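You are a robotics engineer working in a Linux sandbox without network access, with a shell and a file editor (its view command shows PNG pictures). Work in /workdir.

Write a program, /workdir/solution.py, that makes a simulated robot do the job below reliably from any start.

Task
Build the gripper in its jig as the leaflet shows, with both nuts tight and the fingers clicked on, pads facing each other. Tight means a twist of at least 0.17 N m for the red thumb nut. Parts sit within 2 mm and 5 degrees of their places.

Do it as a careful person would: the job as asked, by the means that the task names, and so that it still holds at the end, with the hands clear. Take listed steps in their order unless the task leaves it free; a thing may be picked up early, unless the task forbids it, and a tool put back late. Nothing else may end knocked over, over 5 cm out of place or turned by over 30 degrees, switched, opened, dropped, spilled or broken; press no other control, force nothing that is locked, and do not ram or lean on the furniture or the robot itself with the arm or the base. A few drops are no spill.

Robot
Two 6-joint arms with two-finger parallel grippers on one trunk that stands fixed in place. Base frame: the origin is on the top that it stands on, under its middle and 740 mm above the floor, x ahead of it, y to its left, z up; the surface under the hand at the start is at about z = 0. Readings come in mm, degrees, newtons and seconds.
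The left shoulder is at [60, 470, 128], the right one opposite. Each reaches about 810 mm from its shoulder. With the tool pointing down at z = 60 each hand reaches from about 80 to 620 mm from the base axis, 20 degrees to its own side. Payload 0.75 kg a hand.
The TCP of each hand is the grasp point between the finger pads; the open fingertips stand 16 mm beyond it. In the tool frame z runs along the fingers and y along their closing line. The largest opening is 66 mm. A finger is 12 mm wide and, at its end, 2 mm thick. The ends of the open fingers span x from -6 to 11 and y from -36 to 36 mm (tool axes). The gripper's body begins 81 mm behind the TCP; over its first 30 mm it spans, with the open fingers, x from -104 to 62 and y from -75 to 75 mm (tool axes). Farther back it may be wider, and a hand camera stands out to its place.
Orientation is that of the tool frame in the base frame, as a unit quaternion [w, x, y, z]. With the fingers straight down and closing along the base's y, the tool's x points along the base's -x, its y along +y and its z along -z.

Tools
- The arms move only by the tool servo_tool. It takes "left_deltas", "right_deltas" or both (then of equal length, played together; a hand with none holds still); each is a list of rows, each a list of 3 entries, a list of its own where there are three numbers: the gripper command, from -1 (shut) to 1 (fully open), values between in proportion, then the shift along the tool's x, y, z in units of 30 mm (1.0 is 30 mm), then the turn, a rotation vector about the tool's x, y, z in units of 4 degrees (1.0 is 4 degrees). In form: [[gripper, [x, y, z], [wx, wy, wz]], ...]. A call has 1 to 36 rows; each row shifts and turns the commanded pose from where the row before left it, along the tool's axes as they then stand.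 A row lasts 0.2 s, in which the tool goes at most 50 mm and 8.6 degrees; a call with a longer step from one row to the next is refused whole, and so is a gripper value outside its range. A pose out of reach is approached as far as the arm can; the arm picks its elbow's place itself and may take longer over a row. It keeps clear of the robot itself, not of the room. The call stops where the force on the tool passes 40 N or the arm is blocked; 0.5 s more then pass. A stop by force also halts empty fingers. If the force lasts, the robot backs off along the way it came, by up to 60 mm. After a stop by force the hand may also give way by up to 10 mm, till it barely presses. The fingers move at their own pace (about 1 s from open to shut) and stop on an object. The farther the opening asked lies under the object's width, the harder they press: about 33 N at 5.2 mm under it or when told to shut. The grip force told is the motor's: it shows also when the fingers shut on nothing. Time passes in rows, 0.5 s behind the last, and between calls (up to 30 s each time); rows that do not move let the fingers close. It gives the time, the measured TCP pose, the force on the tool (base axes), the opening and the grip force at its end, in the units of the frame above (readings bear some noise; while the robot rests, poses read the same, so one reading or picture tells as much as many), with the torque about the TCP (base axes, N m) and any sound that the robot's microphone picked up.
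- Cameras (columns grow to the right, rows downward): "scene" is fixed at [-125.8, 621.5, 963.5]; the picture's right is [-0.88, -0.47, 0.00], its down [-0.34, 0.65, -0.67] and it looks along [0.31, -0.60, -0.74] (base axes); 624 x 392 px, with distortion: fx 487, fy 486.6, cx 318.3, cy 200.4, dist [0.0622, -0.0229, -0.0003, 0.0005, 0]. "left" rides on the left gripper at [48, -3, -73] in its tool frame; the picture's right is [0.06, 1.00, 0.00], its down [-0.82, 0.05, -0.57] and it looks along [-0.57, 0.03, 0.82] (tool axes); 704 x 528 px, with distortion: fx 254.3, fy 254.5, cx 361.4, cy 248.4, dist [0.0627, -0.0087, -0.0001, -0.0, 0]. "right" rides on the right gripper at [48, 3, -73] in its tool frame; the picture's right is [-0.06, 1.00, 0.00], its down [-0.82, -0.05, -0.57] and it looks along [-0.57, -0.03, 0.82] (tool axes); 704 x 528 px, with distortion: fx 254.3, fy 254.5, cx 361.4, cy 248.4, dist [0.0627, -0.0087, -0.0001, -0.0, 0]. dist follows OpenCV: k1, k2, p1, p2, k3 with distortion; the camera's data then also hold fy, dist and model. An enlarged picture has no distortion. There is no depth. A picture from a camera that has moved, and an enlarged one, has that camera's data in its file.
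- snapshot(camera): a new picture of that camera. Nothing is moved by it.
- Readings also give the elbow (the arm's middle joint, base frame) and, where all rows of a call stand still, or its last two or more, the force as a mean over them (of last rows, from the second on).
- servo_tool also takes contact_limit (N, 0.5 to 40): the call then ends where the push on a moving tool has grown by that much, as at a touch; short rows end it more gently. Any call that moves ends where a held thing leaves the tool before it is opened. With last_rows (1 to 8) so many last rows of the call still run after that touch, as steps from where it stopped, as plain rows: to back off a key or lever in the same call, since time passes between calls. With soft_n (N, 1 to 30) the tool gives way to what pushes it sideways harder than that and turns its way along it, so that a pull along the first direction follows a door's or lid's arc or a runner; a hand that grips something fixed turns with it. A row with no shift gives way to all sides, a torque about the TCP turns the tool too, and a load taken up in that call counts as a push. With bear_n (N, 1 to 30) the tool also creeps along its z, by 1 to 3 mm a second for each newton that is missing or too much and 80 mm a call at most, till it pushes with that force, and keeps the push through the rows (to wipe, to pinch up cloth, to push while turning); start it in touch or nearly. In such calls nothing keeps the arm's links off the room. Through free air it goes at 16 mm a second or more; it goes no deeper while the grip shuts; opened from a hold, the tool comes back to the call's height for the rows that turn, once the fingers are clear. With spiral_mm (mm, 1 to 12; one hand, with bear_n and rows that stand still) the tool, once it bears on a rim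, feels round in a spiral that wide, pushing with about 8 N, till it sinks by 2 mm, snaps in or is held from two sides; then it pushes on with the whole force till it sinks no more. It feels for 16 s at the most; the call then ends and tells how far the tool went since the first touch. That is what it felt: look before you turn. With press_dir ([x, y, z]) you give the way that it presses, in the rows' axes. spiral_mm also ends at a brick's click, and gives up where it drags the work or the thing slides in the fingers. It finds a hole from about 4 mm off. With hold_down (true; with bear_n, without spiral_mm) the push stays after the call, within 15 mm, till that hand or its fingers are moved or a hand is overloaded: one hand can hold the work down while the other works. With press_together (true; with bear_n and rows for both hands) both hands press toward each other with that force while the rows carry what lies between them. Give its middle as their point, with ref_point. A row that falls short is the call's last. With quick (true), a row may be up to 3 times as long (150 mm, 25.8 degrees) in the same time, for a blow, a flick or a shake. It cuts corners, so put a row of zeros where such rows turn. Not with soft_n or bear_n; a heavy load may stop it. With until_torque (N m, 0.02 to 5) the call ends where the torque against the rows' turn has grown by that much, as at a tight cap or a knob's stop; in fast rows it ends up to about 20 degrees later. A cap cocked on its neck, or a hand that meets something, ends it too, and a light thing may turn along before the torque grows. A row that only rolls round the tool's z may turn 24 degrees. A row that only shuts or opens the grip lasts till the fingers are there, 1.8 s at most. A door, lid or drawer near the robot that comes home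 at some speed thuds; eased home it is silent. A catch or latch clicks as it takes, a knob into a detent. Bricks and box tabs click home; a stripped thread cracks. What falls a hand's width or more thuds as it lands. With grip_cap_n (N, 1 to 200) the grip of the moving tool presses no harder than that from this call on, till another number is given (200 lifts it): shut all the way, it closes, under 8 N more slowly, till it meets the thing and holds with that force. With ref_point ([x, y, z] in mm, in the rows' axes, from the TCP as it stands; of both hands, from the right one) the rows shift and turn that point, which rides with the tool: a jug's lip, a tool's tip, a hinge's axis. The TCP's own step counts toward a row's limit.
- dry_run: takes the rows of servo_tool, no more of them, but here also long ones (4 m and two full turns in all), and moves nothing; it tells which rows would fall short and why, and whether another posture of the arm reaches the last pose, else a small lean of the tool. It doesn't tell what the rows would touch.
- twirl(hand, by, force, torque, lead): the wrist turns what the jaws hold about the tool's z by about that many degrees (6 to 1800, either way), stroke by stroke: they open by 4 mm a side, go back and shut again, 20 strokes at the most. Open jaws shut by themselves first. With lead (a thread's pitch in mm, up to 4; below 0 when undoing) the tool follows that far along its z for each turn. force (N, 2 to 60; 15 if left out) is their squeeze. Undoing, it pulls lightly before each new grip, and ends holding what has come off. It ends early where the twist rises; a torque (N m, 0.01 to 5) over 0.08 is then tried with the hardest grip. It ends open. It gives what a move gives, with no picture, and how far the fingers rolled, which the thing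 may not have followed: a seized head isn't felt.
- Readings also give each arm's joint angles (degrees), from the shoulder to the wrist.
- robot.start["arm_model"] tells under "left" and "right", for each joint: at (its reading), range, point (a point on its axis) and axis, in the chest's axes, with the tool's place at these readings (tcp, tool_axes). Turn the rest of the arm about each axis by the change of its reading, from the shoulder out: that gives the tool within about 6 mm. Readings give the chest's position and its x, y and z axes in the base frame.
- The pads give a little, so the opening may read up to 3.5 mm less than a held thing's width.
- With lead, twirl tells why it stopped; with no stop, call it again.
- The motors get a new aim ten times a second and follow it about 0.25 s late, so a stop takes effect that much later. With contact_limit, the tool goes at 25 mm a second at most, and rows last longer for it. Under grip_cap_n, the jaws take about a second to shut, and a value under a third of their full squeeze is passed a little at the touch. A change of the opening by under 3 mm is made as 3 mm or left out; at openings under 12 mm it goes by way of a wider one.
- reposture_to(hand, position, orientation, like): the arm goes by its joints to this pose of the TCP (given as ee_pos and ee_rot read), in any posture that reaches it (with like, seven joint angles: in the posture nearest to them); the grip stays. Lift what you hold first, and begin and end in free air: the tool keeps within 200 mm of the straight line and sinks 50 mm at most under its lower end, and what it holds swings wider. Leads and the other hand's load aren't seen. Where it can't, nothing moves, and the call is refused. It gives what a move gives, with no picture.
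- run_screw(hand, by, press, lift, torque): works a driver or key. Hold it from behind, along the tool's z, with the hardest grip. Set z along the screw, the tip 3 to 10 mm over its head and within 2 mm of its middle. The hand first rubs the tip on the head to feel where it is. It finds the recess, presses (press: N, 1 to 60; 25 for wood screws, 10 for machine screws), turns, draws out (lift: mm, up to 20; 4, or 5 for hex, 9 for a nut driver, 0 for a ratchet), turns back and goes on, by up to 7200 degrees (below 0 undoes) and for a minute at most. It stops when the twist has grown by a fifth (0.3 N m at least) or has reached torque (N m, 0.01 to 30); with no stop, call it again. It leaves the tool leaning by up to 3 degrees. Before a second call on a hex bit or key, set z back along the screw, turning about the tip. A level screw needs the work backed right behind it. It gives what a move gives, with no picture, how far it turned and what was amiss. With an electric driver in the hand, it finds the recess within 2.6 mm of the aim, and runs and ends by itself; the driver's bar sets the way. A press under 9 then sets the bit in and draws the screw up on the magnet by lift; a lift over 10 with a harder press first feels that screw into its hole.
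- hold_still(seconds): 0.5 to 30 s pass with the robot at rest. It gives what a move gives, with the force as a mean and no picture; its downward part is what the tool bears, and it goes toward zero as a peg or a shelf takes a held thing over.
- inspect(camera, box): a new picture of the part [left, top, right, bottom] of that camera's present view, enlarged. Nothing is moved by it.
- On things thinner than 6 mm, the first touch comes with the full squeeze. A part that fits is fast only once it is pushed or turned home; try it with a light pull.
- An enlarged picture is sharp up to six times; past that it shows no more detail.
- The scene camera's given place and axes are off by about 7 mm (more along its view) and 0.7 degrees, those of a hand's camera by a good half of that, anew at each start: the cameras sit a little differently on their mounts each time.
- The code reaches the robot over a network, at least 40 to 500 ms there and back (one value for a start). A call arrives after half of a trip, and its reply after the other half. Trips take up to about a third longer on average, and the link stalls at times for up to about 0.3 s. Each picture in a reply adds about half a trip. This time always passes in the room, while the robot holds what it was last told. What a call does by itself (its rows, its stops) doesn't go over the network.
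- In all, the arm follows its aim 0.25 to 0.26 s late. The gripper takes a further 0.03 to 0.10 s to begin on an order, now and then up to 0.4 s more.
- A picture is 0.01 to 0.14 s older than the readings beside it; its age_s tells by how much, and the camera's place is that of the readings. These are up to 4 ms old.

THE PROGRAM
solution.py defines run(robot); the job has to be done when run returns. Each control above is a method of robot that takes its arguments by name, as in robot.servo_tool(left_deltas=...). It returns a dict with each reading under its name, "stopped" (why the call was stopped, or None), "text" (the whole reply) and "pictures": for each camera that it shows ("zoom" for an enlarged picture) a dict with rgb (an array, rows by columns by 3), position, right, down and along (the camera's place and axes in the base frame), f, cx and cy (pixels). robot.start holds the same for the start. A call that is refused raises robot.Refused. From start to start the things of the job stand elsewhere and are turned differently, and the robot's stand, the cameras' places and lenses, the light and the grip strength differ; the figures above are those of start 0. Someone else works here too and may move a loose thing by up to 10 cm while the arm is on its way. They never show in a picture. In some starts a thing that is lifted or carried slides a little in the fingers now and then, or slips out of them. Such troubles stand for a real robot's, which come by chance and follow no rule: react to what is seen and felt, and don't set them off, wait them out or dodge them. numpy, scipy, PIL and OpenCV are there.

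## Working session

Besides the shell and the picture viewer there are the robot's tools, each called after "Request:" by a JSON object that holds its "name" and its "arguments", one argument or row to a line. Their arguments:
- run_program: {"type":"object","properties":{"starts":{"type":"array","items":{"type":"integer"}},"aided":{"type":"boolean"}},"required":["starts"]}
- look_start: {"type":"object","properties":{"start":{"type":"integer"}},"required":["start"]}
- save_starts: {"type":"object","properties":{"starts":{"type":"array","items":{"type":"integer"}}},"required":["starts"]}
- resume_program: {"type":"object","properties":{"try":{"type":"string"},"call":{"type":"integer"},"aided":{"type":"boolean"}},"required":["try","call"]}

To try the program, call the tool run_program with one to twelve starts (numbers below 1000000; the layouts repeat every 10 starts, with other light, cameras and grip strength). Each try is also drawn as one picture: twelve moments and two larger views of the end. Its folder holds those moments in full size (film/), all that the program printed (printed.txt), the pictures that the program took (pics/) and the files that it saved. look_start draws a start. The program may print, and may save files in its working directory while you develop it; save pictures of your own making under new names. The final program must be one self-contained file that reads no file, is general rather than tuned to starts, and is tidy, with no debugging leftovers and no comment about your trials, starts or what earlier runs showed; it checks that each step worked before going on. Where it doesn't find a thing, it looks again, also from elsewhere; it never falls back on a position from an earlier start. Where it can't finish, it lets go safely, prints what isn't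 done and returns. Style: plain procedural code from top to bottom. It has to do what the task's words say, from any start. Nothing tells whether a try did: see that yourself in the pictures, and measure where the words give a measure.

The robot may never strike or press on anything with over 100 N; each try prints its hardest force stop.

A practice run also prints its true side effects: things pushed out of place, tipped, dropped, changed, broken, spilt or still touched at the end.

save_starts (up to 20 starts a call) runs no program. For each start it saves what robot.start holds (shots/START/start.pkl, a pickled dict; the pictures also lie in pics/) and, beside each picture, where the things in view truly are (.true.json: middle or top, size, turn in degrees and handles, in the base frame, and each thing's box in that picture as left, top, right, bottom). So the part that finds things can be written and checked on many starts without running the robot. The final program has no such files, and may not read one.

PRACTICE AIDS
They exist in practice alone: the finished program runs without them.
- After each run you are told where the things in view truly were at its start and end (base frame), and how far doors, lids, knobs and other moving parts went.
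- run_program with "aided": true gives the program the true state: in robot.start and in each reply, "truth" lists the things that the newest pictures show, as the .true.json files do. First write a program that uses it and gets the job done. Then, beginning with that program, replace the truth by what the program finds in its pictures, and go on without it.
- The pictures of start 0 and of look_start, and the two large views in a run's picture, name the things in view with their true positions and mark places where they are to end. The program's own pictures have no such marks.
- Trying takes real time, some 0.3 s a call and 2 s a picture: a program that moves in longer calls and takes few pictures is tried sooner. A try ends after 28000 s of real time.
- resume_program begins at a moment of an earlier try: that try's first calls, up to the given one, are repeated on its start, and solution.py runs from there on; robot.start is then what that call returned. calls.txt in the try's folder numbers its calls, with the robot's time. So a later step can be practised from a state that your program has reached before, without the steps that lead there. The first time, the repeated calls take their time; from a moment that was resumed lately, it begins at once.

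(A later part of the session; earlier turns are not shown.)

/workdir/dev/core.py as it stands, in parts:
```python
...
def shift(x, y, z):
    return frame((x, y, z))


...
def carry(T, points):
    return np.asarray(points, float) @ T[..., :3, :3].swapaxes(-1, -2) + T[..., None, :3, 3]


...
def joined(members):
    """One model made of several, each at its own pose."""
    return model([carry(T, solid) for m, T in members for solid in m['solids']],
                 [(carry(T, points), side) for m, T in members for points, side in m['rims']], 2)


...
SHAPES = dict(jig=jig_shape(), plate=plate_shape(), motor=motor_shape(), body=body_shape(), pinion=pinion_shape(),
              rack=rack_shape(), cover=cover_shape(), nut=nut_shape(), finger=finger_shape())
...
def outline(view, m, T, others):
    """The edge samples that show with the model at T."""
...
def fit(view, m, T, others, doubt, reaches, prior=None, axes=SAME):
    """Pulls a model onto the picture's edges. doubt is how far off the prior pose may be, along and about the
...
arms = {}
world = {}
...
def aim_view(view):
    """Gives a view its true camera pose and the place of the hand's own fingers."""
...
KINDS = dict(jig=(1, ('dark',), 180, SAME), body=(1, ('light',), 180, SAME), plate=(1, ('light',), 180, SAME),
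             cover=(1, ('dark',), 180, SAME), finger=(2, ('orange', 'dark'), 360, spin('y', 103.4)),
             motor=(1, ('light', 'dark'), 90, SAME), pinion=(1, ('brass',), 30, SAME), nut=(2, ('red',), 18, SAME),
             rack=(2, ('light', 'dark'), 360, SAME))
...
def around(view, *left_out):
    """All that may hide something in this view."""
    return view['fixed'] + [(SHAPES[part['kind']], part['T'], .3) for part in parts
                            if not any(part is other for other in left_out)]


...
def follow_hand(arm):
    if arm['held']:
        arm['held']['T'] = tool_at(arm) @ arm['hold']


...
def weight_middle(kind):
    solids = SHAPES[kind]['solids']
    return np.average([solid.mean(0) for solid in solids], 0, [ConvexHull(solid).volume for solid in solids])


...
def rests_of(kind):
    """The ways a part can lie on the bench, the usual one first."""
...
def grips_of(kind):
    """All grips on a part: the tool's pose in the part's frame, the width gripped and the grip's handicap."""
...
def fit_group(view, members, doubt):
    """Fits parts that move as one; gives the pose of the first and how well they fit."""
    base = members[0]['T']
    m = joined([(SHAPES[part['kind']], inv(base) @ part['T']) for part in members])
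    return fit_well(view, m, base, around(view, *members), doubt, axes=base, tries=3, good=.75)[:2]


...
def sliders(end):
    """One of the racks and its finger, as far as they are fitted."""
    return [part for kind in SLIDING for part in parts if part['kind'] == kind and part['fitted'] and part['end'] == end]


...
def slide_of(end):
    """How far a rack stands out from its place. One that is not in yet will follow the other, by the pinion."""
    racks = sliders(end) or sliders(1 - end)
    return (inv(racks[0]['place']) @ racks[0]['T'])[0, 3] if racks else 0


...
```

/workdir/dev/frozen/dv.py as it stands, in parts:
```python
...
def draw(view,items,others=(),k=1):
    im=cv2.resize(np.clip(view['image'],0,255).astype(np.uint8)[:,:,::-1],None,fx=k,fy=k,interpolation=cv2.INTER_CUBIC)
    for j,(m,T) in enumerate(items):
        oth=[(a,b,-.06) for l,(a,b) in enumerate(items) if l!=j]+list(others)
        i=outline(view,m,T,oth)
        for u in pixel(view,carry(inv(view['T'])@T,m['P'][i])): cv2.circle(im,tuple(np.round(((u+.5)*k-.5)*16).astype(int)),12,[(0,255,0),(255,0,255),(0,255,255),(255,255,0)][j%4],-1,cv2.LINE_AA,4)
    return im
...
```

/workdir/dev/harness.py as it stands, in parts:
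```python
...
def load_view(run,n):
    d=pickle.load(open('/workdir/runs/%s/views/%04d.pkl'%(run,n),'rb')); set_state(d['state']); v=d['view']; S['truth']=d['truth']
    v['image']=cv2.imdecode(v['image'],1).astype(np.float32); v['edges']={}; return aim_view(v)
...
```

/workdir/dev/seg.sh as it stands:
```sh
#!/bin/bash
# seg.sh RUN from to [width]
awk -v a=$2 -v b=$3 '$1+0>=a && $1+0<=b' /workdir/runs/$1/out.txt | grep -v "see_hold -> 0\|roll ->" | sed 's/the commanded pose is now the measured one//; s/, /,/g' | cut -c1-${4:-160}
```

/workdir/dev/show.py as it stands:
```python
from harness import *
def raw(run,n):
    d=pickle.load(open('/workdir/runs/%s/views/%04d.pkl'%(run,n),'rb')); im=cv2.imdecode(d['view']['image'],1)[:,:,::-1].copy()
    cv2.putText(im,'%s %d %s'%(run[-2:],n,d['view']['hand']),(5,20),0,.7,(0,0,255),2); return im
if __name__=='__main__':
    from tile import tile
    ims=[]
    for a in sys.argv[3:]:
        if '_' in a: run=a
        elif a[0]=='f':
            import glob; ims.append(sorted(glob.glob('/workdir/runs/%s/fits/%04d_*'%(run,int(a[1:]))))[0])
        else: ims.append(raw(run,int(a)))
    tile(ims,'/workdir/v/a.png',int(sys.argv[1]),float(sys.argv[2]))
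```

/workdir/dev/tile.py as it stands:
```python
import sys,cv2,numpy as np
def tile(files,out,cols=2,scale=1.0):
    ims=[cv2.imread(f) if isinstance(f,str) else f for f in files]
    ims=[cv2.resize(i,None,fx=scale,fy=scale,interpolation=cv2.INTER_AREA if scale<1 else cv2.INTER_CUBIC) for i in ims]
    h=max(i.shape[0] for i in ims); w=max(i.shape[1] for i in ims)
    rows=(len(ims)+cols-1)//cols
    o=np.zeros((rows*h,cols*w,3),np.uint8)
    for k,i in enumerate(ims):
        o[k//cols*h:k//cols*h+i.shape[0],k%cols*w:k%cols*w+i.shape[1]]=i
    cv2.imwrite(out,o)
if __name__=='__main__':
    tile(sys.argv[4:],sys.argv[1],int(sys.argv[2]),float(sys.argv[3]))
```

```bash
cd /workdir/dev; export OPENBLAS_NUM_THREADS=1; python show.py 3 0.66 034_start23 87 f93 f103 110 034_start26 92 104; grep "^9[2-7] \|^8[7-9] " ../runs/034_start26/calls.txt | cut -c1-150; head -3 ../runs/034_start26/calls.txt | cut -c1-200
```

```text
87 182.6 s servo_tool
88 184.0 s servo_tool
89 184.9 s servo_tool
92 188.7 s inspect
93 189.8 s dry_run
94 191.2 s servo_tool
95 192.5 s servo_tool
96 198.5 s servo_tool
97 200.5 s servo_tool
1 0.3 s dry_run
2 3.9 s servo_tool
3 4.0 s inspect
```

View /workdir/v/a.png

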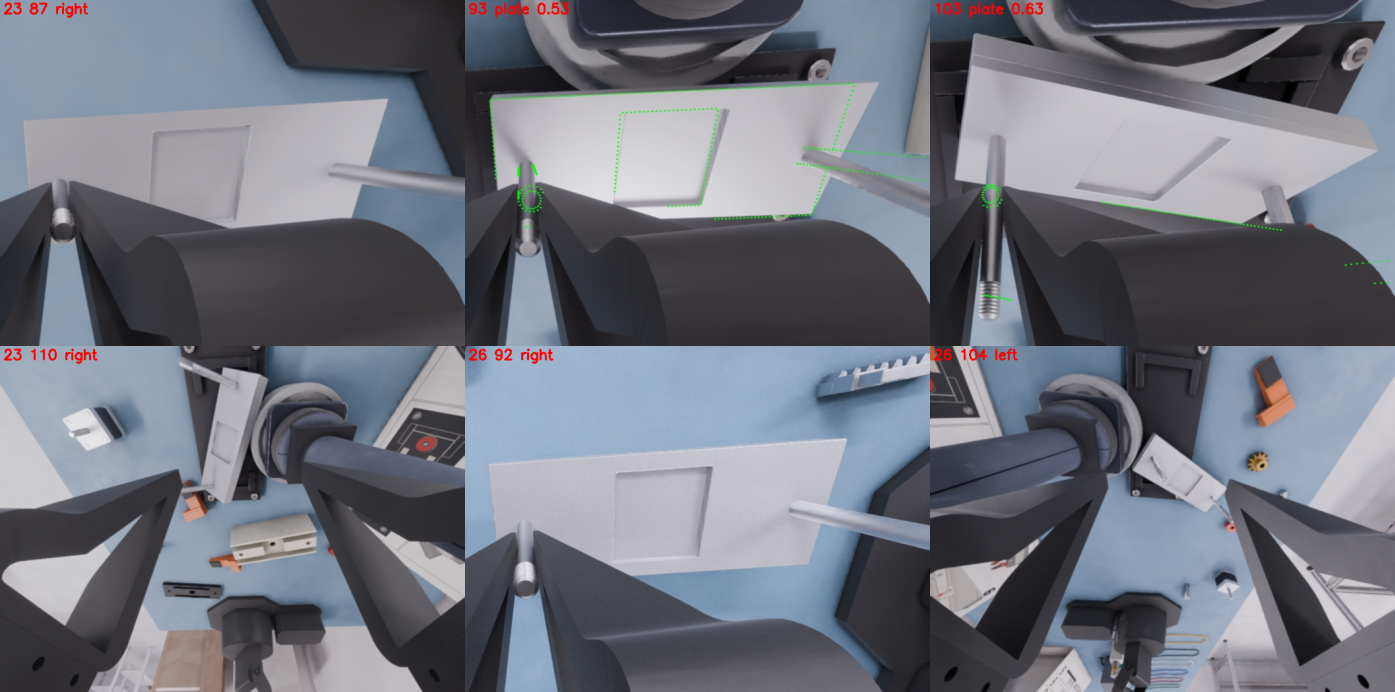

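```bash
cd /workdir; dev/seg.sh 034_start21 810 868 190 | grep -v "measure\|settle"; echo; dev/seg.sh 034_start21 362 500 190 | grep "misfit\|note_slide\|CHECK\|stir\|press"
```

```text
812 1530s  plan -> finger right grip [-2.0,0.0,33.0,0.0,180.0,0.0] w 18.0 c 0.5 lean 0/0 last True to [175.2,-29.3,77.2,0.0,0.0,89.9] 
812 1530s  pick 
834 1567s  insert 
840 1574s    note_slide -> end 0 by 2.3 q 0.68 now 3.2 est-truth [-0.   3.5 -0.3] yaw -90.0 tilt 0 
840 1574s    note_slide -> end 1 by -0.1 q 0.83 now 0.9 est-truth [-0.7  1.2 -0.3] yaw 89.0 tilt 0 
840 1574s   anchor -> q 0.73 fix [0.4,0.4,0.3,-0.3,0.1,0.2] 
850 1592s   press: short by [0.2,-0.3,4.5] F [0.0,-4.0,8.0] rel [22.91,0.04,88.15,0.17,1.21,-0.06]
851 1598s    press: short by [0.3,-0.2,2.3] F [-0.0,1.0,10.0] rel [22.79,-0.33,86.47,0.08,1.46,-0.22]
851 1598s   stir -> 2 F [-0.0,1.0,10.0] rel [22.79,-0.33,86.47,0.08,1.46,-0.22] 
853 1605s    press: short by [-0.2,-0.2,-3.5] F [-1.0,-3.0,3.0] rel [22.08,0.16,79.17,0.71,2.84,-0.25]
853 1605s   stir -> 3 F [-1.0,-3.0,3.0] rel [22.08,0.16,79.17,0.71,2.84,-0.25] 
855 1607s  click_on 
856 1608s      ! servo_tool None ['heard: snap']
856 1608s   press: short by [0.1,2.8,6.9] F [2.0,6.0,18.0] rel [21.96,-0.44,77.75,0.33,3.14,-0.66]
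861 1614s   note_slide -> end 0 by 0.5 q 0.79 now 3.7 est-truth [-0.   3.  -0.3] yaw -91.0 tilt 0 
861 1614s   note_slide -> end 1 by 2.7 q 0.79 now 3.6 est-truth [-0.7  0.5 -0.3] yaw 90.0 tilt 0 
861 1614s  anchor -> q 0.71 fix [-0.3,0.1,0.5,-0.4,0.0,0.2] cpu 3
862 1614s  misfit -> finger off [-2.5,-0.0,1.3,0.6,5.6,-0.5] est-truth [0.2 3.5 0.4] yaw -91.0 tilt 0 
862 1614s  PRINT Trying again: the finger does not sit right
862 1614s  recover 
862 1614s  recover 
865 1621s   note_slide -> end 0 by -0.0 q 0.78 now 3.7 est-truth [-0.   3.  -0.3] yaw -91.0 tilt 0 
865 1621s   note_slide -> end 1 by -0.1 q 0.82 now 3.5 est-truth [-0.7  0.6 -0.3] yaw 90.0 tilt 0 
865 1621s  anchor -> q 0.73 fix [-0.1,0.1,0.4,-0.4,-0.0,0.2] 
866 1621s  misfit -> finger off [-2.5,-0.2,1.8,0.6,6.7,-0.4] est-truth [0.4 4.  0.9] yaw -91.0 tilt 0 
866 1621s  PRINT Trying again: the finger does not sit right
866 1621s  recover 
866 1621s  recover 

362 674s  misfit -> pinion off [-0.1,-0.6,0.7,-0.6,0.5,4.3] est-truth [-0.3  0.7  0.3] yaw -116.0 tilt 0 
362 674s CHECKPOINT pinion0 362
390 723s   press: short by [0.1,-1.2,3.7] F [-0.0,0.0,2.0] rel [-0.0,15.11,66.07,0.02,0.42,-0.04]
391 729s    press: short by [-0.2,1.1,-1.3] F [-3.0,6.0,-1.0] rel [1.79,15.35,60.62,0.1,-0.47,-0.12]
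391 729s   stir -> 2 F [-3.0,6.0,-1.0] rel [1.79,15.35,60.62,0.1,-0.47,-0.12] 
393 732s   press: short by [-0.1,1.1,3.5] F [1.0,-5.0,14.0] rel [1.03,15.04,57.18,-0.12,0.09,-0.11]
399 737s  misfit -> rack off [1.4,0.0,0.1,0.4,0.3,-0.2] est-truth [ 0.   0.8 -0.2] yaw -90.0 tilt 0 
399 737s  note_slide -> end 0 by 1.4 q 0.95 now 1.4 est-truth [-0.   0.7 -0.3] yaw -90.0 tilt 0 
399 737s CHECKPOINT rack0 399
426 788s    note_slide -> end 0 by 0.3 q 0.78 now 1.7 est-truth [-0.   1.  -0.3] yaw -90.0 tilt 0 
436 805s   press: short by [1.0,0.2,4.3] F [-4.0,-8.0,6.0] rel [-1.39,-16.0,66.64,1.43,-0.83,179.67]
437 811s    press: short by [1.7,1.9,3.8] F [-1.0,-4.0,6.0] rel [0.09,-16.7,66.68,-1.18,0.57,-179.99]
437 811s   stir -> 2 F [-1.0,-4.0,6.0] rel [0.09,-16.7,66.68,-1.18,0.57,-179.99] 
439 818s    press: short by [3.2,3.0,3.6] F [-0.0,-6.0,2.0] rel [1.14,-18.24,66.85,0.7,-0.73,179.83]
439 818s   stir -> 3 F [-0.0,-6.0,2.0] rel [1.14,-18.24,66.85,0.7,-0.73,179.83] 
441 825s    press: short by [0.9,2.6,0.8] F [-2.0,-5.0,-0.0] rel [0.65,-15.8,63.9,1.4,-1.66,179.97]
441 825s   stir -> 4 F [-2.0,-5.0,-0.0] rel [0.65,-15.8,63.9,1.4,-1.66,179.97] 
443 827s   press: short by [1.1,0.8,-1.0] F [4.0,11.0,-0.0] rel [-0.95,-16.12,56.81,-0.1,-0.1,-179.94]
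448 833s   note_slide -> end 0 by -0.9 q 0.75 now 0.8 est-truth [-0.   0.1 -0.3] yaw -90.0 tilt 0 
449 833s  misfit -> rack off [-0.3,0.1,-0.4,-0.4,0.7,0.2] est-truth [-0.5  0.5 -0.7] yaw 90.0 tilt 0 
449 833s  note_slide -> end 1 by -0.3 q 0.92 now 0.4 est-truth [-0.7  0.7 -0.3] yaw 90.0 tilt 0 
449 833s CHECKPOINT rack1 449
477 884s    note_slide -> end 0 by 0.2 q 0.86 now 1.0 est-truth [-0.   0.3 -0.3] yaw -90.0 tilt 0 
477 884s    note_slide -> end 1 by 0.1 q 0.81 now 0.5 est-truth [-0.7  0.6 -0.3] yaw 90.0 tilt 0 
487 902s   press: short by [-0.1,0.2,1.4] F [-2.0,-8.0,-3.0] rel [-0.58,0.18,84.94,0.94,1.0,0.03]
488 903s   press: short by [-0.1,-0.2,-1.7] F [4.0,13.0,-1.0] rel [-0.23,0.12,76.26,-0.03,0.18,0.04]
489 905s   press: short by [-0.2,0.4,1.3] F [-0.0,2.0,3.0] rel [0.49,0.18,70.53,-0.1,-0.22,-0.12]
490 906s   press: short by [-0.4,0.3,3.1] F [0.0,2.0,10.0] rel [0.42,0.4,66.63,-0.02,-0.31,-0.13]
495 912s   note_slide -> end 0 by 0.2 q 0.83 now 1.1 est-truth [-0.   0.5 -0.3] yaw -90.0 tilt 0 
495 912s   note_slide -> end 1 by -0.0 q 0.80 now 0.4 est-truth [-0.7  0.6 -0.3] yaw 90.0 tilt 0 
496 912s  misfit -> cover off [0.6,0.3,0.7,-0.2,-0.1,0.1] est-truth [-0.2  1.3 -0.5] yaw 90.0 tilt 0 
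496 912s CHECKPOINT cover0 496
```

```bash
cd /workdir; dev/seg.sh 034_start24 250 378 190 | grep "misfit\|note_slide\|CHECK\|stir\|press\|plan"; echo; dev/seg.sh 034_start24 800 960 170 | grep -v "measure\|anchor"
```

```text
250 477s  misfit -> pinion off [0.1,-0.2,0.5,-0.2,-0.1,-0.1] est-truth [-2.8 -2.8  0.1] yaw 180.0 tilt 0 
250 477s CHECKPOINT pinion0 250
253 486s  plan -> rack left grip [20.0,1.5,15.0,180.0,0.0,0.0] w 7.0 c 1.9 lean 0/0 last True to [158.0,-51.8,56.7,0.0,0.0,89.9] cpu 3
282 536s   press: short by [-0.0,0.2,4.8] F [-2.0,12.0,1.0] rel [0.92,15.06,67.18,0.07,-0.36,0.05]
283 543s    press: short by [-0.2,-0.6,3.7] F [-3.0,13.0,-0.0] rel [-0.24,15.34,67.01,0.14,-0.28,-0.12]
283 543s   stir -> 2 F [-3.0,13.0,-0.0] rel [-0.24,15.34,67.01,0.14,-0.28,-0.12] 
285 550s    press: short by [-0.4,-0.8,3.7] F [1.0,-5.0,8.0] rel [-0.61,15.42,66.88,0.75,-0.33,0.14]
285 550s   stir -> 3 F [1.0,-5.0,8.0] rel [-0.61,15.42,66.88,0.75,-0.33,0.14] 
287 557s    press: short by [-0.1,1.2,-2.9] F [-0.0,-6.0,2.0] rel [1.78,15.31,59.95,1.08,-1.1,-0.14]
287 557s   stir -> 4 F [-0.0,-6.0,2.0] rel [1.78,15.31,59.95,1.08,-1.1,-0.14] 
289 560s   press: short by [0.3,1.7,3.9] F [3.0,-13.0,4.0] rel [1.63,14.64,56.9,-0.04,0.12,0.12]
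295 566s  misfit -> rack off [1.0,-0.3,-0.2,0.2,0.3,-0.0] est-truth [-1.8 -2.2 -0.5] yaw -90.0 tilt 0 
295 566s  note_slide -> end 0 by 1.0 q 0.96 now 1.0 est-truth [-2.1 -2.2 -0.3] yaw -90.0 tilt 0 
295 566s CHECKPOINT rack0 295
295 566s  plan -> rack left grip [20.2,1.5,15.0,0.0,168.0,0.0] w 7.0 c 1.8 lean 12/12 last True to [188.0,-51.9,56.7,-0.0,-0.0,-90.1] 
315 600s    note_slide -> end 0 by 0.1 q 0.84 now 1.1 est-truth [-2.1 -2.2 -0.3] yaw -90.0 tilt 0 
325 620s   press: short by [0.6,-0.0,4.9] F [-2.0,13.0,-1.0] rel [0.43,-14.75,66.99,-1.66,1.7,179.98]
326 627s    press: short by [0.0,3.6,-4.3] F [-2.0,12.0,-2.0] rel [3.59,-14.91,59.15,3.33,-1.79,-179.85]
326 627s   stir -> 2 F [-2.0,12.0,-2.0] rel [3.59,-14.91,59.15,3.33,-1.79,-179.85] 
332 634s   note_slide -> end 0 by 1.9 q 0.64 now 3.0 est-truth [-1.1  3.8 -0.3] yaw -90.0 tilt 0 
333 634s  misfit -> rack off [-8.1,0.4,1.7,0.9,0.5,-0.0] est-truth [-1.7 -2.6  1.4] yaw 90.0 tilt 0 
335 642s  plan -> rack right grip [20.0,1.5,15.0,180.0,0.0,0.0] w 7.0 c 1.9 lean 1/0 last True to [188.0,-51.9,56.7,-0.0,-0.0,-90.1] cpu 4
360 684s    note_slide -> end 0 by 0.4 q 0.71 now 3.5 est-truth [-1.1  4.2 -0.3] yaw -90.0 tilt 0 
368 699s   press: short by [0.3,0.4,3.8] F [0.0,-1.0,7.0] rel [-3.41,-14.73,66.25,0.61,-0.51,179.94]
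369 706s    press: short by [-0.2,-0.3,-1.3] F [-0.0,-4.0,-1.0] rel [-4.44,-14.67,60.92,1.88,-0.47,179.94]
369 706s   stir -> 2 F [-0.0,-4.0,-1.0] rel [-4.44,-14.67,60.92,1.88,-0.47,179.94] 
371 708s   press: short by [-0.0,0.8,1.8] F [-2.0,-5.0,4.0] rel [-2.39,-15.14,56.88,-0.88,0.29,179.84]
376 715s   note_slide -> end 0 by 0.0 q 0.56 now 3.5 est-truth [-1.1  4.3 -0.3] yaw -90.0 tilt 0 
377 715s  misfit -> rack off [-2.1,0.1,-0.5,-0.7,0.7,-0.2] est-truth [-1.5 -2.1 -0.8] yaw 90.0 tilt 0 
377 715s  note_slide -> end 1 by -2.1 q 0.95 now 1.4 est-truth [-1.8 -1.9 -0.3] yaw 90.0 tilt 0 
377 715s CHECKPOINT rack1 377

802 1494s    note_slide -> end 0 by -0.6 q 0.89 now -3.8 est-truth [-1.1 -2.1 -0.3] yaw -91.0 tilt 0 
810 1511s   settle 7 [0.7,-0.04,4.45,0.09,-0.02,-0.03]
812 1514s   press: short by [-0.0,-0.2,3.7] F [-1.0,1.0,9.0] rel [16.47,-0.69,87.35,-0.1,-0.73,-0.1]
813 1520s    press: short by [0.7,-0.3,-4.0] F [-1.0,-3.0,3.0] rel [16.68,-0.38,79.39,0.31,-1.61,-0.17]
813 1520s   stir -> 2 F [-1.0,-3.0,3.0] rel [16.68,-0.38,79.39,0.31,-1.61,-0.17] 
815 1522s  click_on 
816 1524s      ! servo_tool None ['heard: snap']
816 1524s   press: short by [1.1,-1.5,8.1] F [2.0,-13.0,19.0] rel [18.63,-0.74,77.88,0.3,-1.85,-0.14]
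821 1531s   note_slide -> end 1 by 1.3 q 0.87 now 3.5 est-truth [-1.8 -2.  -0.3] yaw 90.0 tilt 0 
822 1531s  misfit -> finger off [2.6,0.4,0.2,0.0,0.0,-0.4] est-truth [-1.5 -1.4 -0.5] yaw -90.0 tilt 0 
822 1531s  note_slide -> end 0 by 2.6 q 0.96 now -1.2 est-truth [-1.1 -1.5 -0.3] yaw -91.0 tilt 0 
822 1531s CHECKPOINT finger0 822
822 1531s  plan -> finger right grip [-2.5,0.0,28.0,0.0,120.0,0.0] w 18.0 c 1.4 lean 43/60 last False to [224.7,-290.5,0.0,0.0,0.0,-30.0] 
822 1531s  pick 
833 1555s   settle 1 [-0.23,-0.31,-0.01,-0.47,0.54,0.27]
837 1560s  set_down 
844 1575s   settle 1 [0.23,2.73,4.5,1.06,0.11,0.03]
845 1577s   press: short by [0.1,1.5,2.3] F [-3.0,-3.0,12.0] rel [-238.75,-52.9,-0.02,-0.98,-0.11,-119.84]
848 1582s  plan -> finger right grip [-2.0,0.0,33.0,180.0,0.0,0.0] w 18.0 c 0.5 lean 0/0 last True to [173.0,-71.9,77.2,-0.0,-0.0,-90.1] 
848 1582s  pick 
863 1612s   settle 4 [0.55,0.19,0.25,-0.32,0.34,0.03]
867 1618s  insert 
873 1626s    note_slide -> end 0 by 1.0 q 0.64 now -0.2 est-truth [-1.1 -0.4 -0.3] yaw -91.0 tilt 0 
873 1626s    note_slide -> end 1 by -0.3 q 0.80 now 3.2 est-truth [-1.8 -1.7 -0.3] yaw 90.0 tilt 0 
880 1641s   settle 6 [0.47,0.38,3.85,-0.24,-0.3,0.02]
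882 1644s   press: short by [0.2,-0.3,3.0] F [-0.0,-3.0,10.0] rel [-23.17,-0.55,86.8,-1.39,-0.11,-179.86]
883 1645s   press: short by [-0.2,-0.3,4.2] F [2.0,6.0,2.0] rel [-23.1,0.05,84.01,0.77,-0.14,-179.79]
884 1652s    press: short by [0.3,-0.2,-1.4] F [1.0,-4.0,6.0] rel [-24.19,-0.27,78.69,0.62,0.06,179.9]
884 1652s   stir -> 2 F [1.0,-4.0,6.0] rel [-24.19,-0.27,78.69,0.62,0.06,179.9] 
886 1654s  click_on 
887 1655s   press: short by [0.5,4.2,7.4] F [2.0,2.0,13.0] rel [-24.21,0.63,78.31,1.04,0.47,179.47]
888 1656s      ! servo_tool None ['heard: snap']
888 1656s   press: short by [1.4,4.6,9.4] F [2.0,5.0,16.0] rel [-25.17,1.37,77.13,1.3,0.22,179.48]
893 1663s   note_slide -> end 0 by -0.1 q 0.71 now -0.2 est-truth [-1.1 -0.5 -0.3] yaw -91.0 tilt 0 
894 1663s  misfit -> finger off [1.3,-0.0,1.6,-0.2,-0.4,-0.1] est-truth [-1.7 -0.9  0.8] yaw 90.0 tilt 0 
894 1663s  note_slide -> end 1 by 1.3 q 0.97 now 4.6 est-truth [-1.8 -1.1 -0.3] yaw 90.0 tilt 0 
894 1663s CHECKPOINT finger1 894
894 1663s grip_in_place 
894 1663s  plan -> finger right grip [-2.0,0.0,33.0,180.0,0.0,0.0] w 18.0 c 0.5 lean 0/0 last True to [173.0,-76.4,77.2,-0.0,-0.0,-90.1] 
904 1682s  settle 2 [-0.1,-0.05,-0.18,0.72,-0.23,0.03]
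911 1694s settle 6 [-0.06,-0.37,0.26,1.05,0.12,0.11]
913 1698s note_slide -> end 1 by -4.6 q 0.95 now 0.0 est-truth [-1.8  3.5 -0.3] yaw 90.0 tilt 0 
915 1699s  note_slide -> end 0 by -3.4 q 0.69 now -3.6 est-truth [-1.1 -0.9 -0.3] yaw -91.0 tilt 0 
915 1699s  note_slide -> end 1 by 0.2 q 0.81 now 0.2 est-truth [-1.8 -1.7 -0.3] yaw 90.0 tilt 0 
916 1699s misfit -> finger off [0.0,-0.1,0.8,-0.2,-0.2,0.1] est-truth [-1.8 -1.7 -0. ] yaw 90.0 tilt 0 
916 1699s note_slide -> end 1 by 0.0 q 0.97 now 0.3 est-truth [-1.8 -1.8 -0.3] yaw 90.0 tilt 0 
916 1699s grip_in_place 
916 1699s  plan -> finger right grip [-2.0,0.0,33.0,0.0,180.0,0.0] w 18.0 c 0.5 lean 0/0 last True to [173.1,-35.5,77.2,0.0,0.0,89.9] 
929 1725s  settle 5 [0.46,0.31,0.76,-0.91,0.02,-0.03]
937 1738s settle 7 [-0.35,0.85,0.7,0.98,-0.14,0.1]
939 1742s note_slide -> end 0 by 3.6 q 0.87 now 0.0 est-truth [-1.1  2.8 -0.3] yaw -91.0 tilt 0 
941 1744s  note_slide -> end 0 by -0.1 q 0.72 now -0.1 est-truth [-1.1 -2.3 -0.3] yaw -90.0 tilt 0 
941 1744s  note_slide -> end 1 by 2.2 q 0.58 now 2.4 est-truth [-1.8  0.1 -0.3] yaw 90.0 tilt 0 
942 1744s misfit -> finger off [-0.1,-0.0,0.7,0.3,-0.4,-0.1] est-truth [-1.  -2.6 -0.1] yaw -90.0 tilt 0 
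942 1744s note_slide -> end 0 by -0.1 q 0.90 now -0.2 est-truth [-1.1 -2.4 -0.3] yaw -90.0 tilt 0 
942 1744s grip_in_place 
942 1744s  plan -> finger right grip [-2.0,0.0,33.0,180.0,0.0,0.0] w 18.0 c 0.5 lean 0/0 last True to [173.0,-74.3,77.2,-0.0,-0.0,-90.1] 
952 1765s  settle 2 [0.28,-0.02,0.22,0.04,-0.24,0.24]
956 1771s settle 3 [0.0,0.1,0.2,0.81,0.03,-0.06]
958 1775s note_slide -> end 1 by -2.4 q 0.96 now 0.0 est-truth [-1.8  2.5 -0.3] yaw 90.0 tilt 0 
960 1777s  note_slide -> end 0 by -2.2 q 0.68 now -2.3 est-truth [-1.1 -1.6 -0.3] yaw -91.0 tilt 0 
960 1777s  note_slide -> end 1 by 2.5 q 0.86 now 2.5 est-truth [-1.8 -2.  -0.3] yaw 90.0 tilt 0 
```

```bash
cd /workdir/dev; export OPENBLAS_NUM_THREADS=1; cat > t22.py <<'EOF'
from harness import *
from tile import tile
ims=[]
for run,n,end in (('034_start21',840,0),('034_start21',861,0),('034_start24',332,0),('034_start24',360,0),('034_start24',873,0),('034_start24',941,1)):
    v=load_view(run,n); arm=arms[v['hand']]; members=[p for p in parts if p['fitted']]
    T,q=fit_group(v,members,(1.2,1.2,1,.3,.3,.5)); arm['fix']=world['jig']@inv(T); follow_hand(arm); aim_view(v)
    group=sliders(end); base=group[0]['T']; m=joined([(SHAPES[p['kind']],inv(base)@p['T']) for p in group]); oth=around(v,*group)
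    s0=slide_of(end); out=[]
    for s in np.arange(-10,10.1,1.):
        T,qq,_=fit(v,m,base@shift(s,0,0),oth,(.7,.3,.3,.1,.1,.1),(3,2),axes=base); out.append((qq,s0+(inv(base)@T)[0,3],T))
    print(run[-2:],n,'q %.2f'%q,'prior %.1f'%s0,'n',len(outline(v,m,base,oth)),' '.join('%.1f:%.2f'%(b,a) for a,b,_ in out))
    im=draw(v,[(m,max(out,key=lambda o:o[0])[2])],oth); ims.append(im)
tile(ims,'/workdir/v/a.png',3,.68)
EOF
python t22.py
```

```text
21 840 q 0.73 prior 0.9 n 64 -9.2:0.69 -8.2:0.68 -7.2:0.68 -6.0:0.63 -5.0:0.71 -4.3:0.72 -3.2:0.68 -2.0:0.65 -1.1:0.68 -0.2:0.67 0.7:0.67 1.9:0.71 3.1:0.69 3.6:0.71 5.0:0.72 5.9:0.69 6.8:0.75 7.9:0.78 8.9:0.67 9.6:0.75 10.7:0.69
21 861 q 0.71 prior 3.2 n 36 -6.9:0.68 -5.7:0.68 -4.7:0.68 -3.8:0.66 -2.8:0.71 -1.7:0.75 -0.8:0.72 0.4:0.74 1.2:0.75 1.9:0.71 3.0:0.72 4.3:0.74 5.0:0.74 6.2:0.68 7.0:0.71 8.1:0.74 8.9:0.71 9.9:0.82 11.1:0.78 12.2:0.68 13.2:0.68
24 332 q 0.69 prior 1.1 n 171 -9.1:0.55 -8.1:0.55 -7.0:0.48 -6.0:0.54 -5.0:0.53 -4.1:0.56 -3.2:0.83 -2.0:0.61 -1.1:0.51 -0.0:0.52 1.1:0.52 2.0:0.52 3.0:0.65 4.2:0.53 4.9:0.48 6.0:0.46 7.0:0.46 8.2:0.46 9.3:0.60 10.1:0.48 11.1:0.51
24 360 q 0.79 prior 3.0 n 43 -7.1:0.54 -6.1:0.60 -4.7:0.62 -4.2:0.60 -2.8:0.79 -1.9:0.64 -0.9:0.53 0.1:0.52 1.0:0.53 2.0:0.58 3.1:0.60 4.2:0.50 4.9:0.44 5.9:0.58 7.0:0.52 7.9:0.51 8.9:0.57 9.8:0.65 10.7:0.62 11.9:0.49 13.0:0.48
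24 873 q 0.78 prior -1.2 n 54 -11.2:0.60 -10.3:0.64 -9.1:0.59 -8.3:0.71 -7.0:0.57 -6.4:0.65 -5.4:0.70 -4.2:0.50 -3.1:0.55 -2.1:0.45 -1.1:0.53 -0.2:0.63 0.5:0.64 1.9:0.44 2.6:0.53 3.7:0.52 4.8:0.39 5.7:0.40 6.6:0.37 7.6:0.36 8.8:0.32
24 941 q 0.70 prior 0.3 n 135 -9.7:0.47 -8.8:0.52 -7.7:0.48 -6.7:0.46 -5.7:0.47 -4.7:0.50 -3.8:0.56 -2.9:0.48 -1.8:0.52 -0.8:0.49 0.1:0.58 1.4:0.48 2.4:0.57 3.3:0.54 4.2:0.49 5.4:0.69 5.9:0.68 7.3:0.49 8.3:0.58 9.2:0.55 10.3:0.52
```

View /workdir/v/a.png

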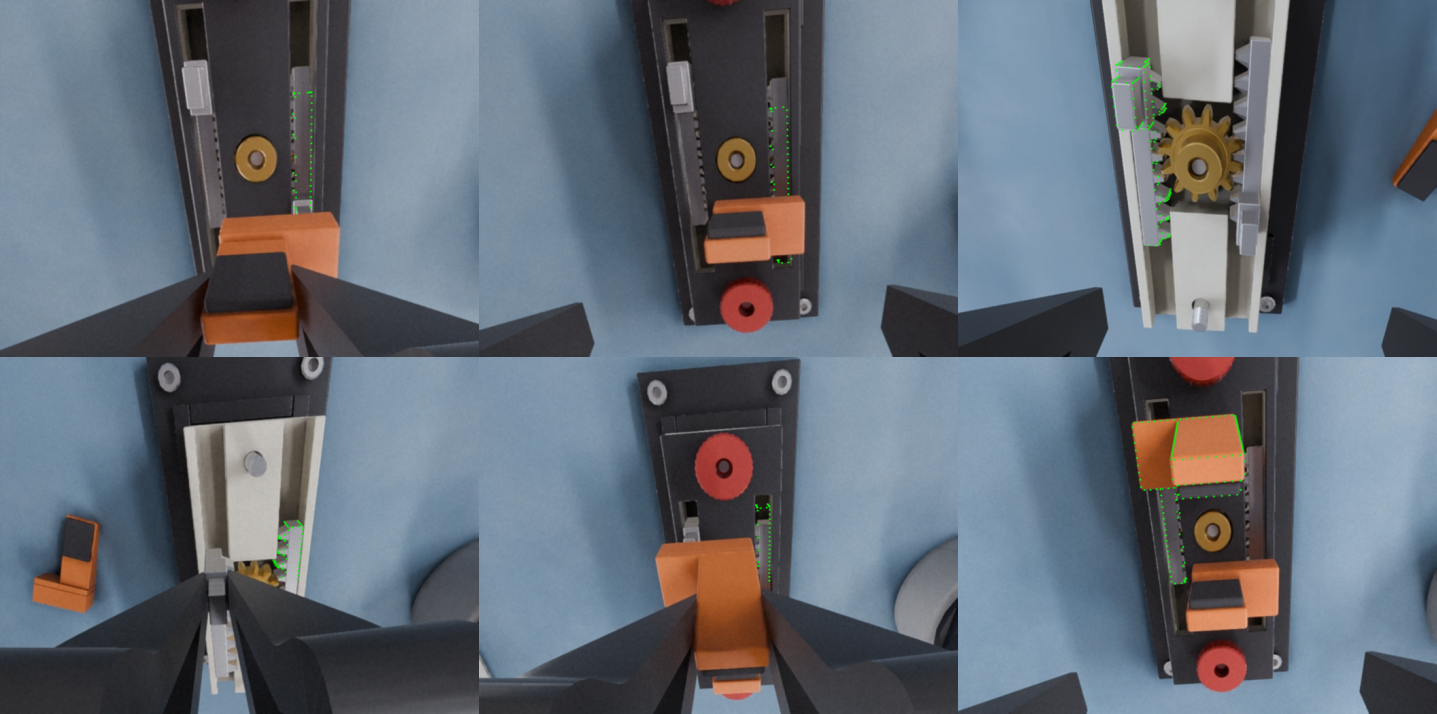

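```bash
cd /workdir; grep "seek -> cover\|confirm.*cover" runs/034_start25/out.txt | cut -c1-140; cd dev; export OPENBLAS_NUM_THREADS=1; python show.py 3 0.66 034_start25 359 368 390 034_start22 335 034_start21 308 034_start29 348; python - <<'EOF'
from harness import *
for k in list(KINDS)[1:]:
    print(k,len(grips_of(k)))
    for r in rests_of(k):
        c=carry(r,SHAPES[k]['corners']); w=carry(r,[weight_middle(k)])[0]; feet=c[c[:,2]<.4,:2]-w[:2]
        print('   up',r[2,:3].round(2),'tilt %.0f'%np.degrees(np.arccos(r[2,2].clip(-1,1))),'h %.1f'%w[2],'margin %.2f'%(-ConvexHull(feet,qhull_options='QJ').equations[:,2].max()/w[2]))
EOF
awk '{print $1, $NF}' rand1.txt | tr '\n' ' ' | cut -c1-200; grep -o "[a-z]*> [lr][^;]*; |" rand1.txt | cut -d'>' -f1 | sort | uniq -c; grep -o "plate [lr] w[0-9]*" rand1.txt | sort | uniq -c
```

```text
64 97s  seek -> cover [13.0, 205.0, 4.0] 0.84 est-truth [ 1.7 -0.1 -0.4] yaw -123.0 tilt 0 cpu 4
372 646s   confirm ('cover', [49.0, -392.0, 4.0], 0.45)
376 656s   confirm ('cover', [107.0, -373.0, 24.0], 0.4)
380 672s   confirm ('cover', [58.0, -355.0, 24.0], 0.36)
390 699s  seek -> cover [1.0, 155.0, 3.0] 0.83 est-truth [ 2.1 -0.6 -0.8] yaw 114.0 tilt 180 cpu 50
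body 478
   up [0. 0. 1.] tilt 0 h 20.0 margin 1.20
   up [0. 1. 0.] tilt 90 h 24.0 margin 0.83
   up [-0.  0. -1.] tilt 180 h 24.5 margin 0.98
plate 790
   up [0. 0. 1.] tilt 0 h 8.0 margin 3.00
   up [0. 1. 0.] tilt 90 h 24.0 margin 0.19
   up [ 0.    0.94 -0.34] tilt 110 h 24.1 margin 0.16
cover 812
   up [0. 0. 1.] tilt 0 h 3.8 margin 6.40
   up [0. 1. 0.] tilt 90 h 24.0 margin 0.16
   up [-0.  0. -1.] tilt 180 h 3.8 margin 6.40
finger 461
   up [-0.97  0.   -0.23] tilt 103 h 8.3 margin 1.24
   up [1.   0.   0.02] tilt 89 h 8.3 margin 1.21
   up [0. 1. 0.] tilt 90 h 12.6 margin 0.59
   up [0. 0. 1.] tilt 0 h 23.2 margin 0.33
   up [ 0.   -0.95 -0.33] tilt 109 h 16.5 margin 0.42
motor 360
   up [0. 0. 1.] tilt 0 h 17.0 margin 1.03
   up [1. 0. 0.] tilt 90 h 17.5 margin 0.90
pinion 8
   up [0. 0. 1.] tilt 0 h 7.5 margin 1.77
   up [1. 0. 0.] tilt 90 h 13.6 margin 0.04
   up [ 0.84  0.   -0.54] tilt 123 h 12.3 margin 0.10
   up [-0.  0. -1.] tilt 180 h 12.3 margin 0.54
nut 120
   up [0. 0. 1.] tilt 0 h 9.2 margin 0.69
   up [0.99 0.16 0.  ] tilt 90 h 10.9 margin 0.16
   up [0.79 0.12 0.6 ] tilt 53 h 10.7 margin 0.13
   up [-0.  0. -1.] tilt 180 h 4.8 margin 2.17
rack 376
   up [0. 0. 1.] tilt 0 h 9.4 margin 0.42
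   up [ 0.48  0.   -0.88] tilt 152 h 15.7 margin 0.13
   up [ 0.    0.99 -0.15] tilt 99 h 5.6 margin 0.33
   up [ 0. -1.  0.] tilt 90 h 3.9 margin 2.31
   up [-1.  0.  0.] tilt 90 h 20.8 margin 0.15
0 53s 1 145s 2 137s 3 325s 4 80s 5 115s 6 112s 7 46s 8 73s 9 49s 10 79s 11 77s 12 54s 13 72s 14 99s 15 43s 16 69s 17 77s 18 119s 19 125s 20 33s 21 77s 22 61s 23 40s 24 44s 25 56s 26 92s 27 76s 28 66s 
      1 finger
      1 rack
     16 plate l w48
     10 plate l w6
     14 plate r w48
      8 plate r w6Traceback (most recent call last):
  File "/workdir/dev/show.py", line 12, in <module>
    else: ims.append(raw(run,int(a)))
                     ~~~^^^^^^^^^^^^
  File "/workdir/dev/show.py", line 3, in raw
    d=pickle.load(open('/workdir/runs/%s/views/%04d.pkl'%(run,n),'rb')); im=cv2.imdecode(d['view']['image'],1)[:,:,::-1].copy()
                  ~~~~^^^^^^^^^^^^^^^^^^^^^^^^^^^^^^^^^^^^^^^^^^^^^^^^
FileNotFoundError: [Errno 2] No such file or directory: '/workdir/runs/034_start21/views/0308.pkl'
```

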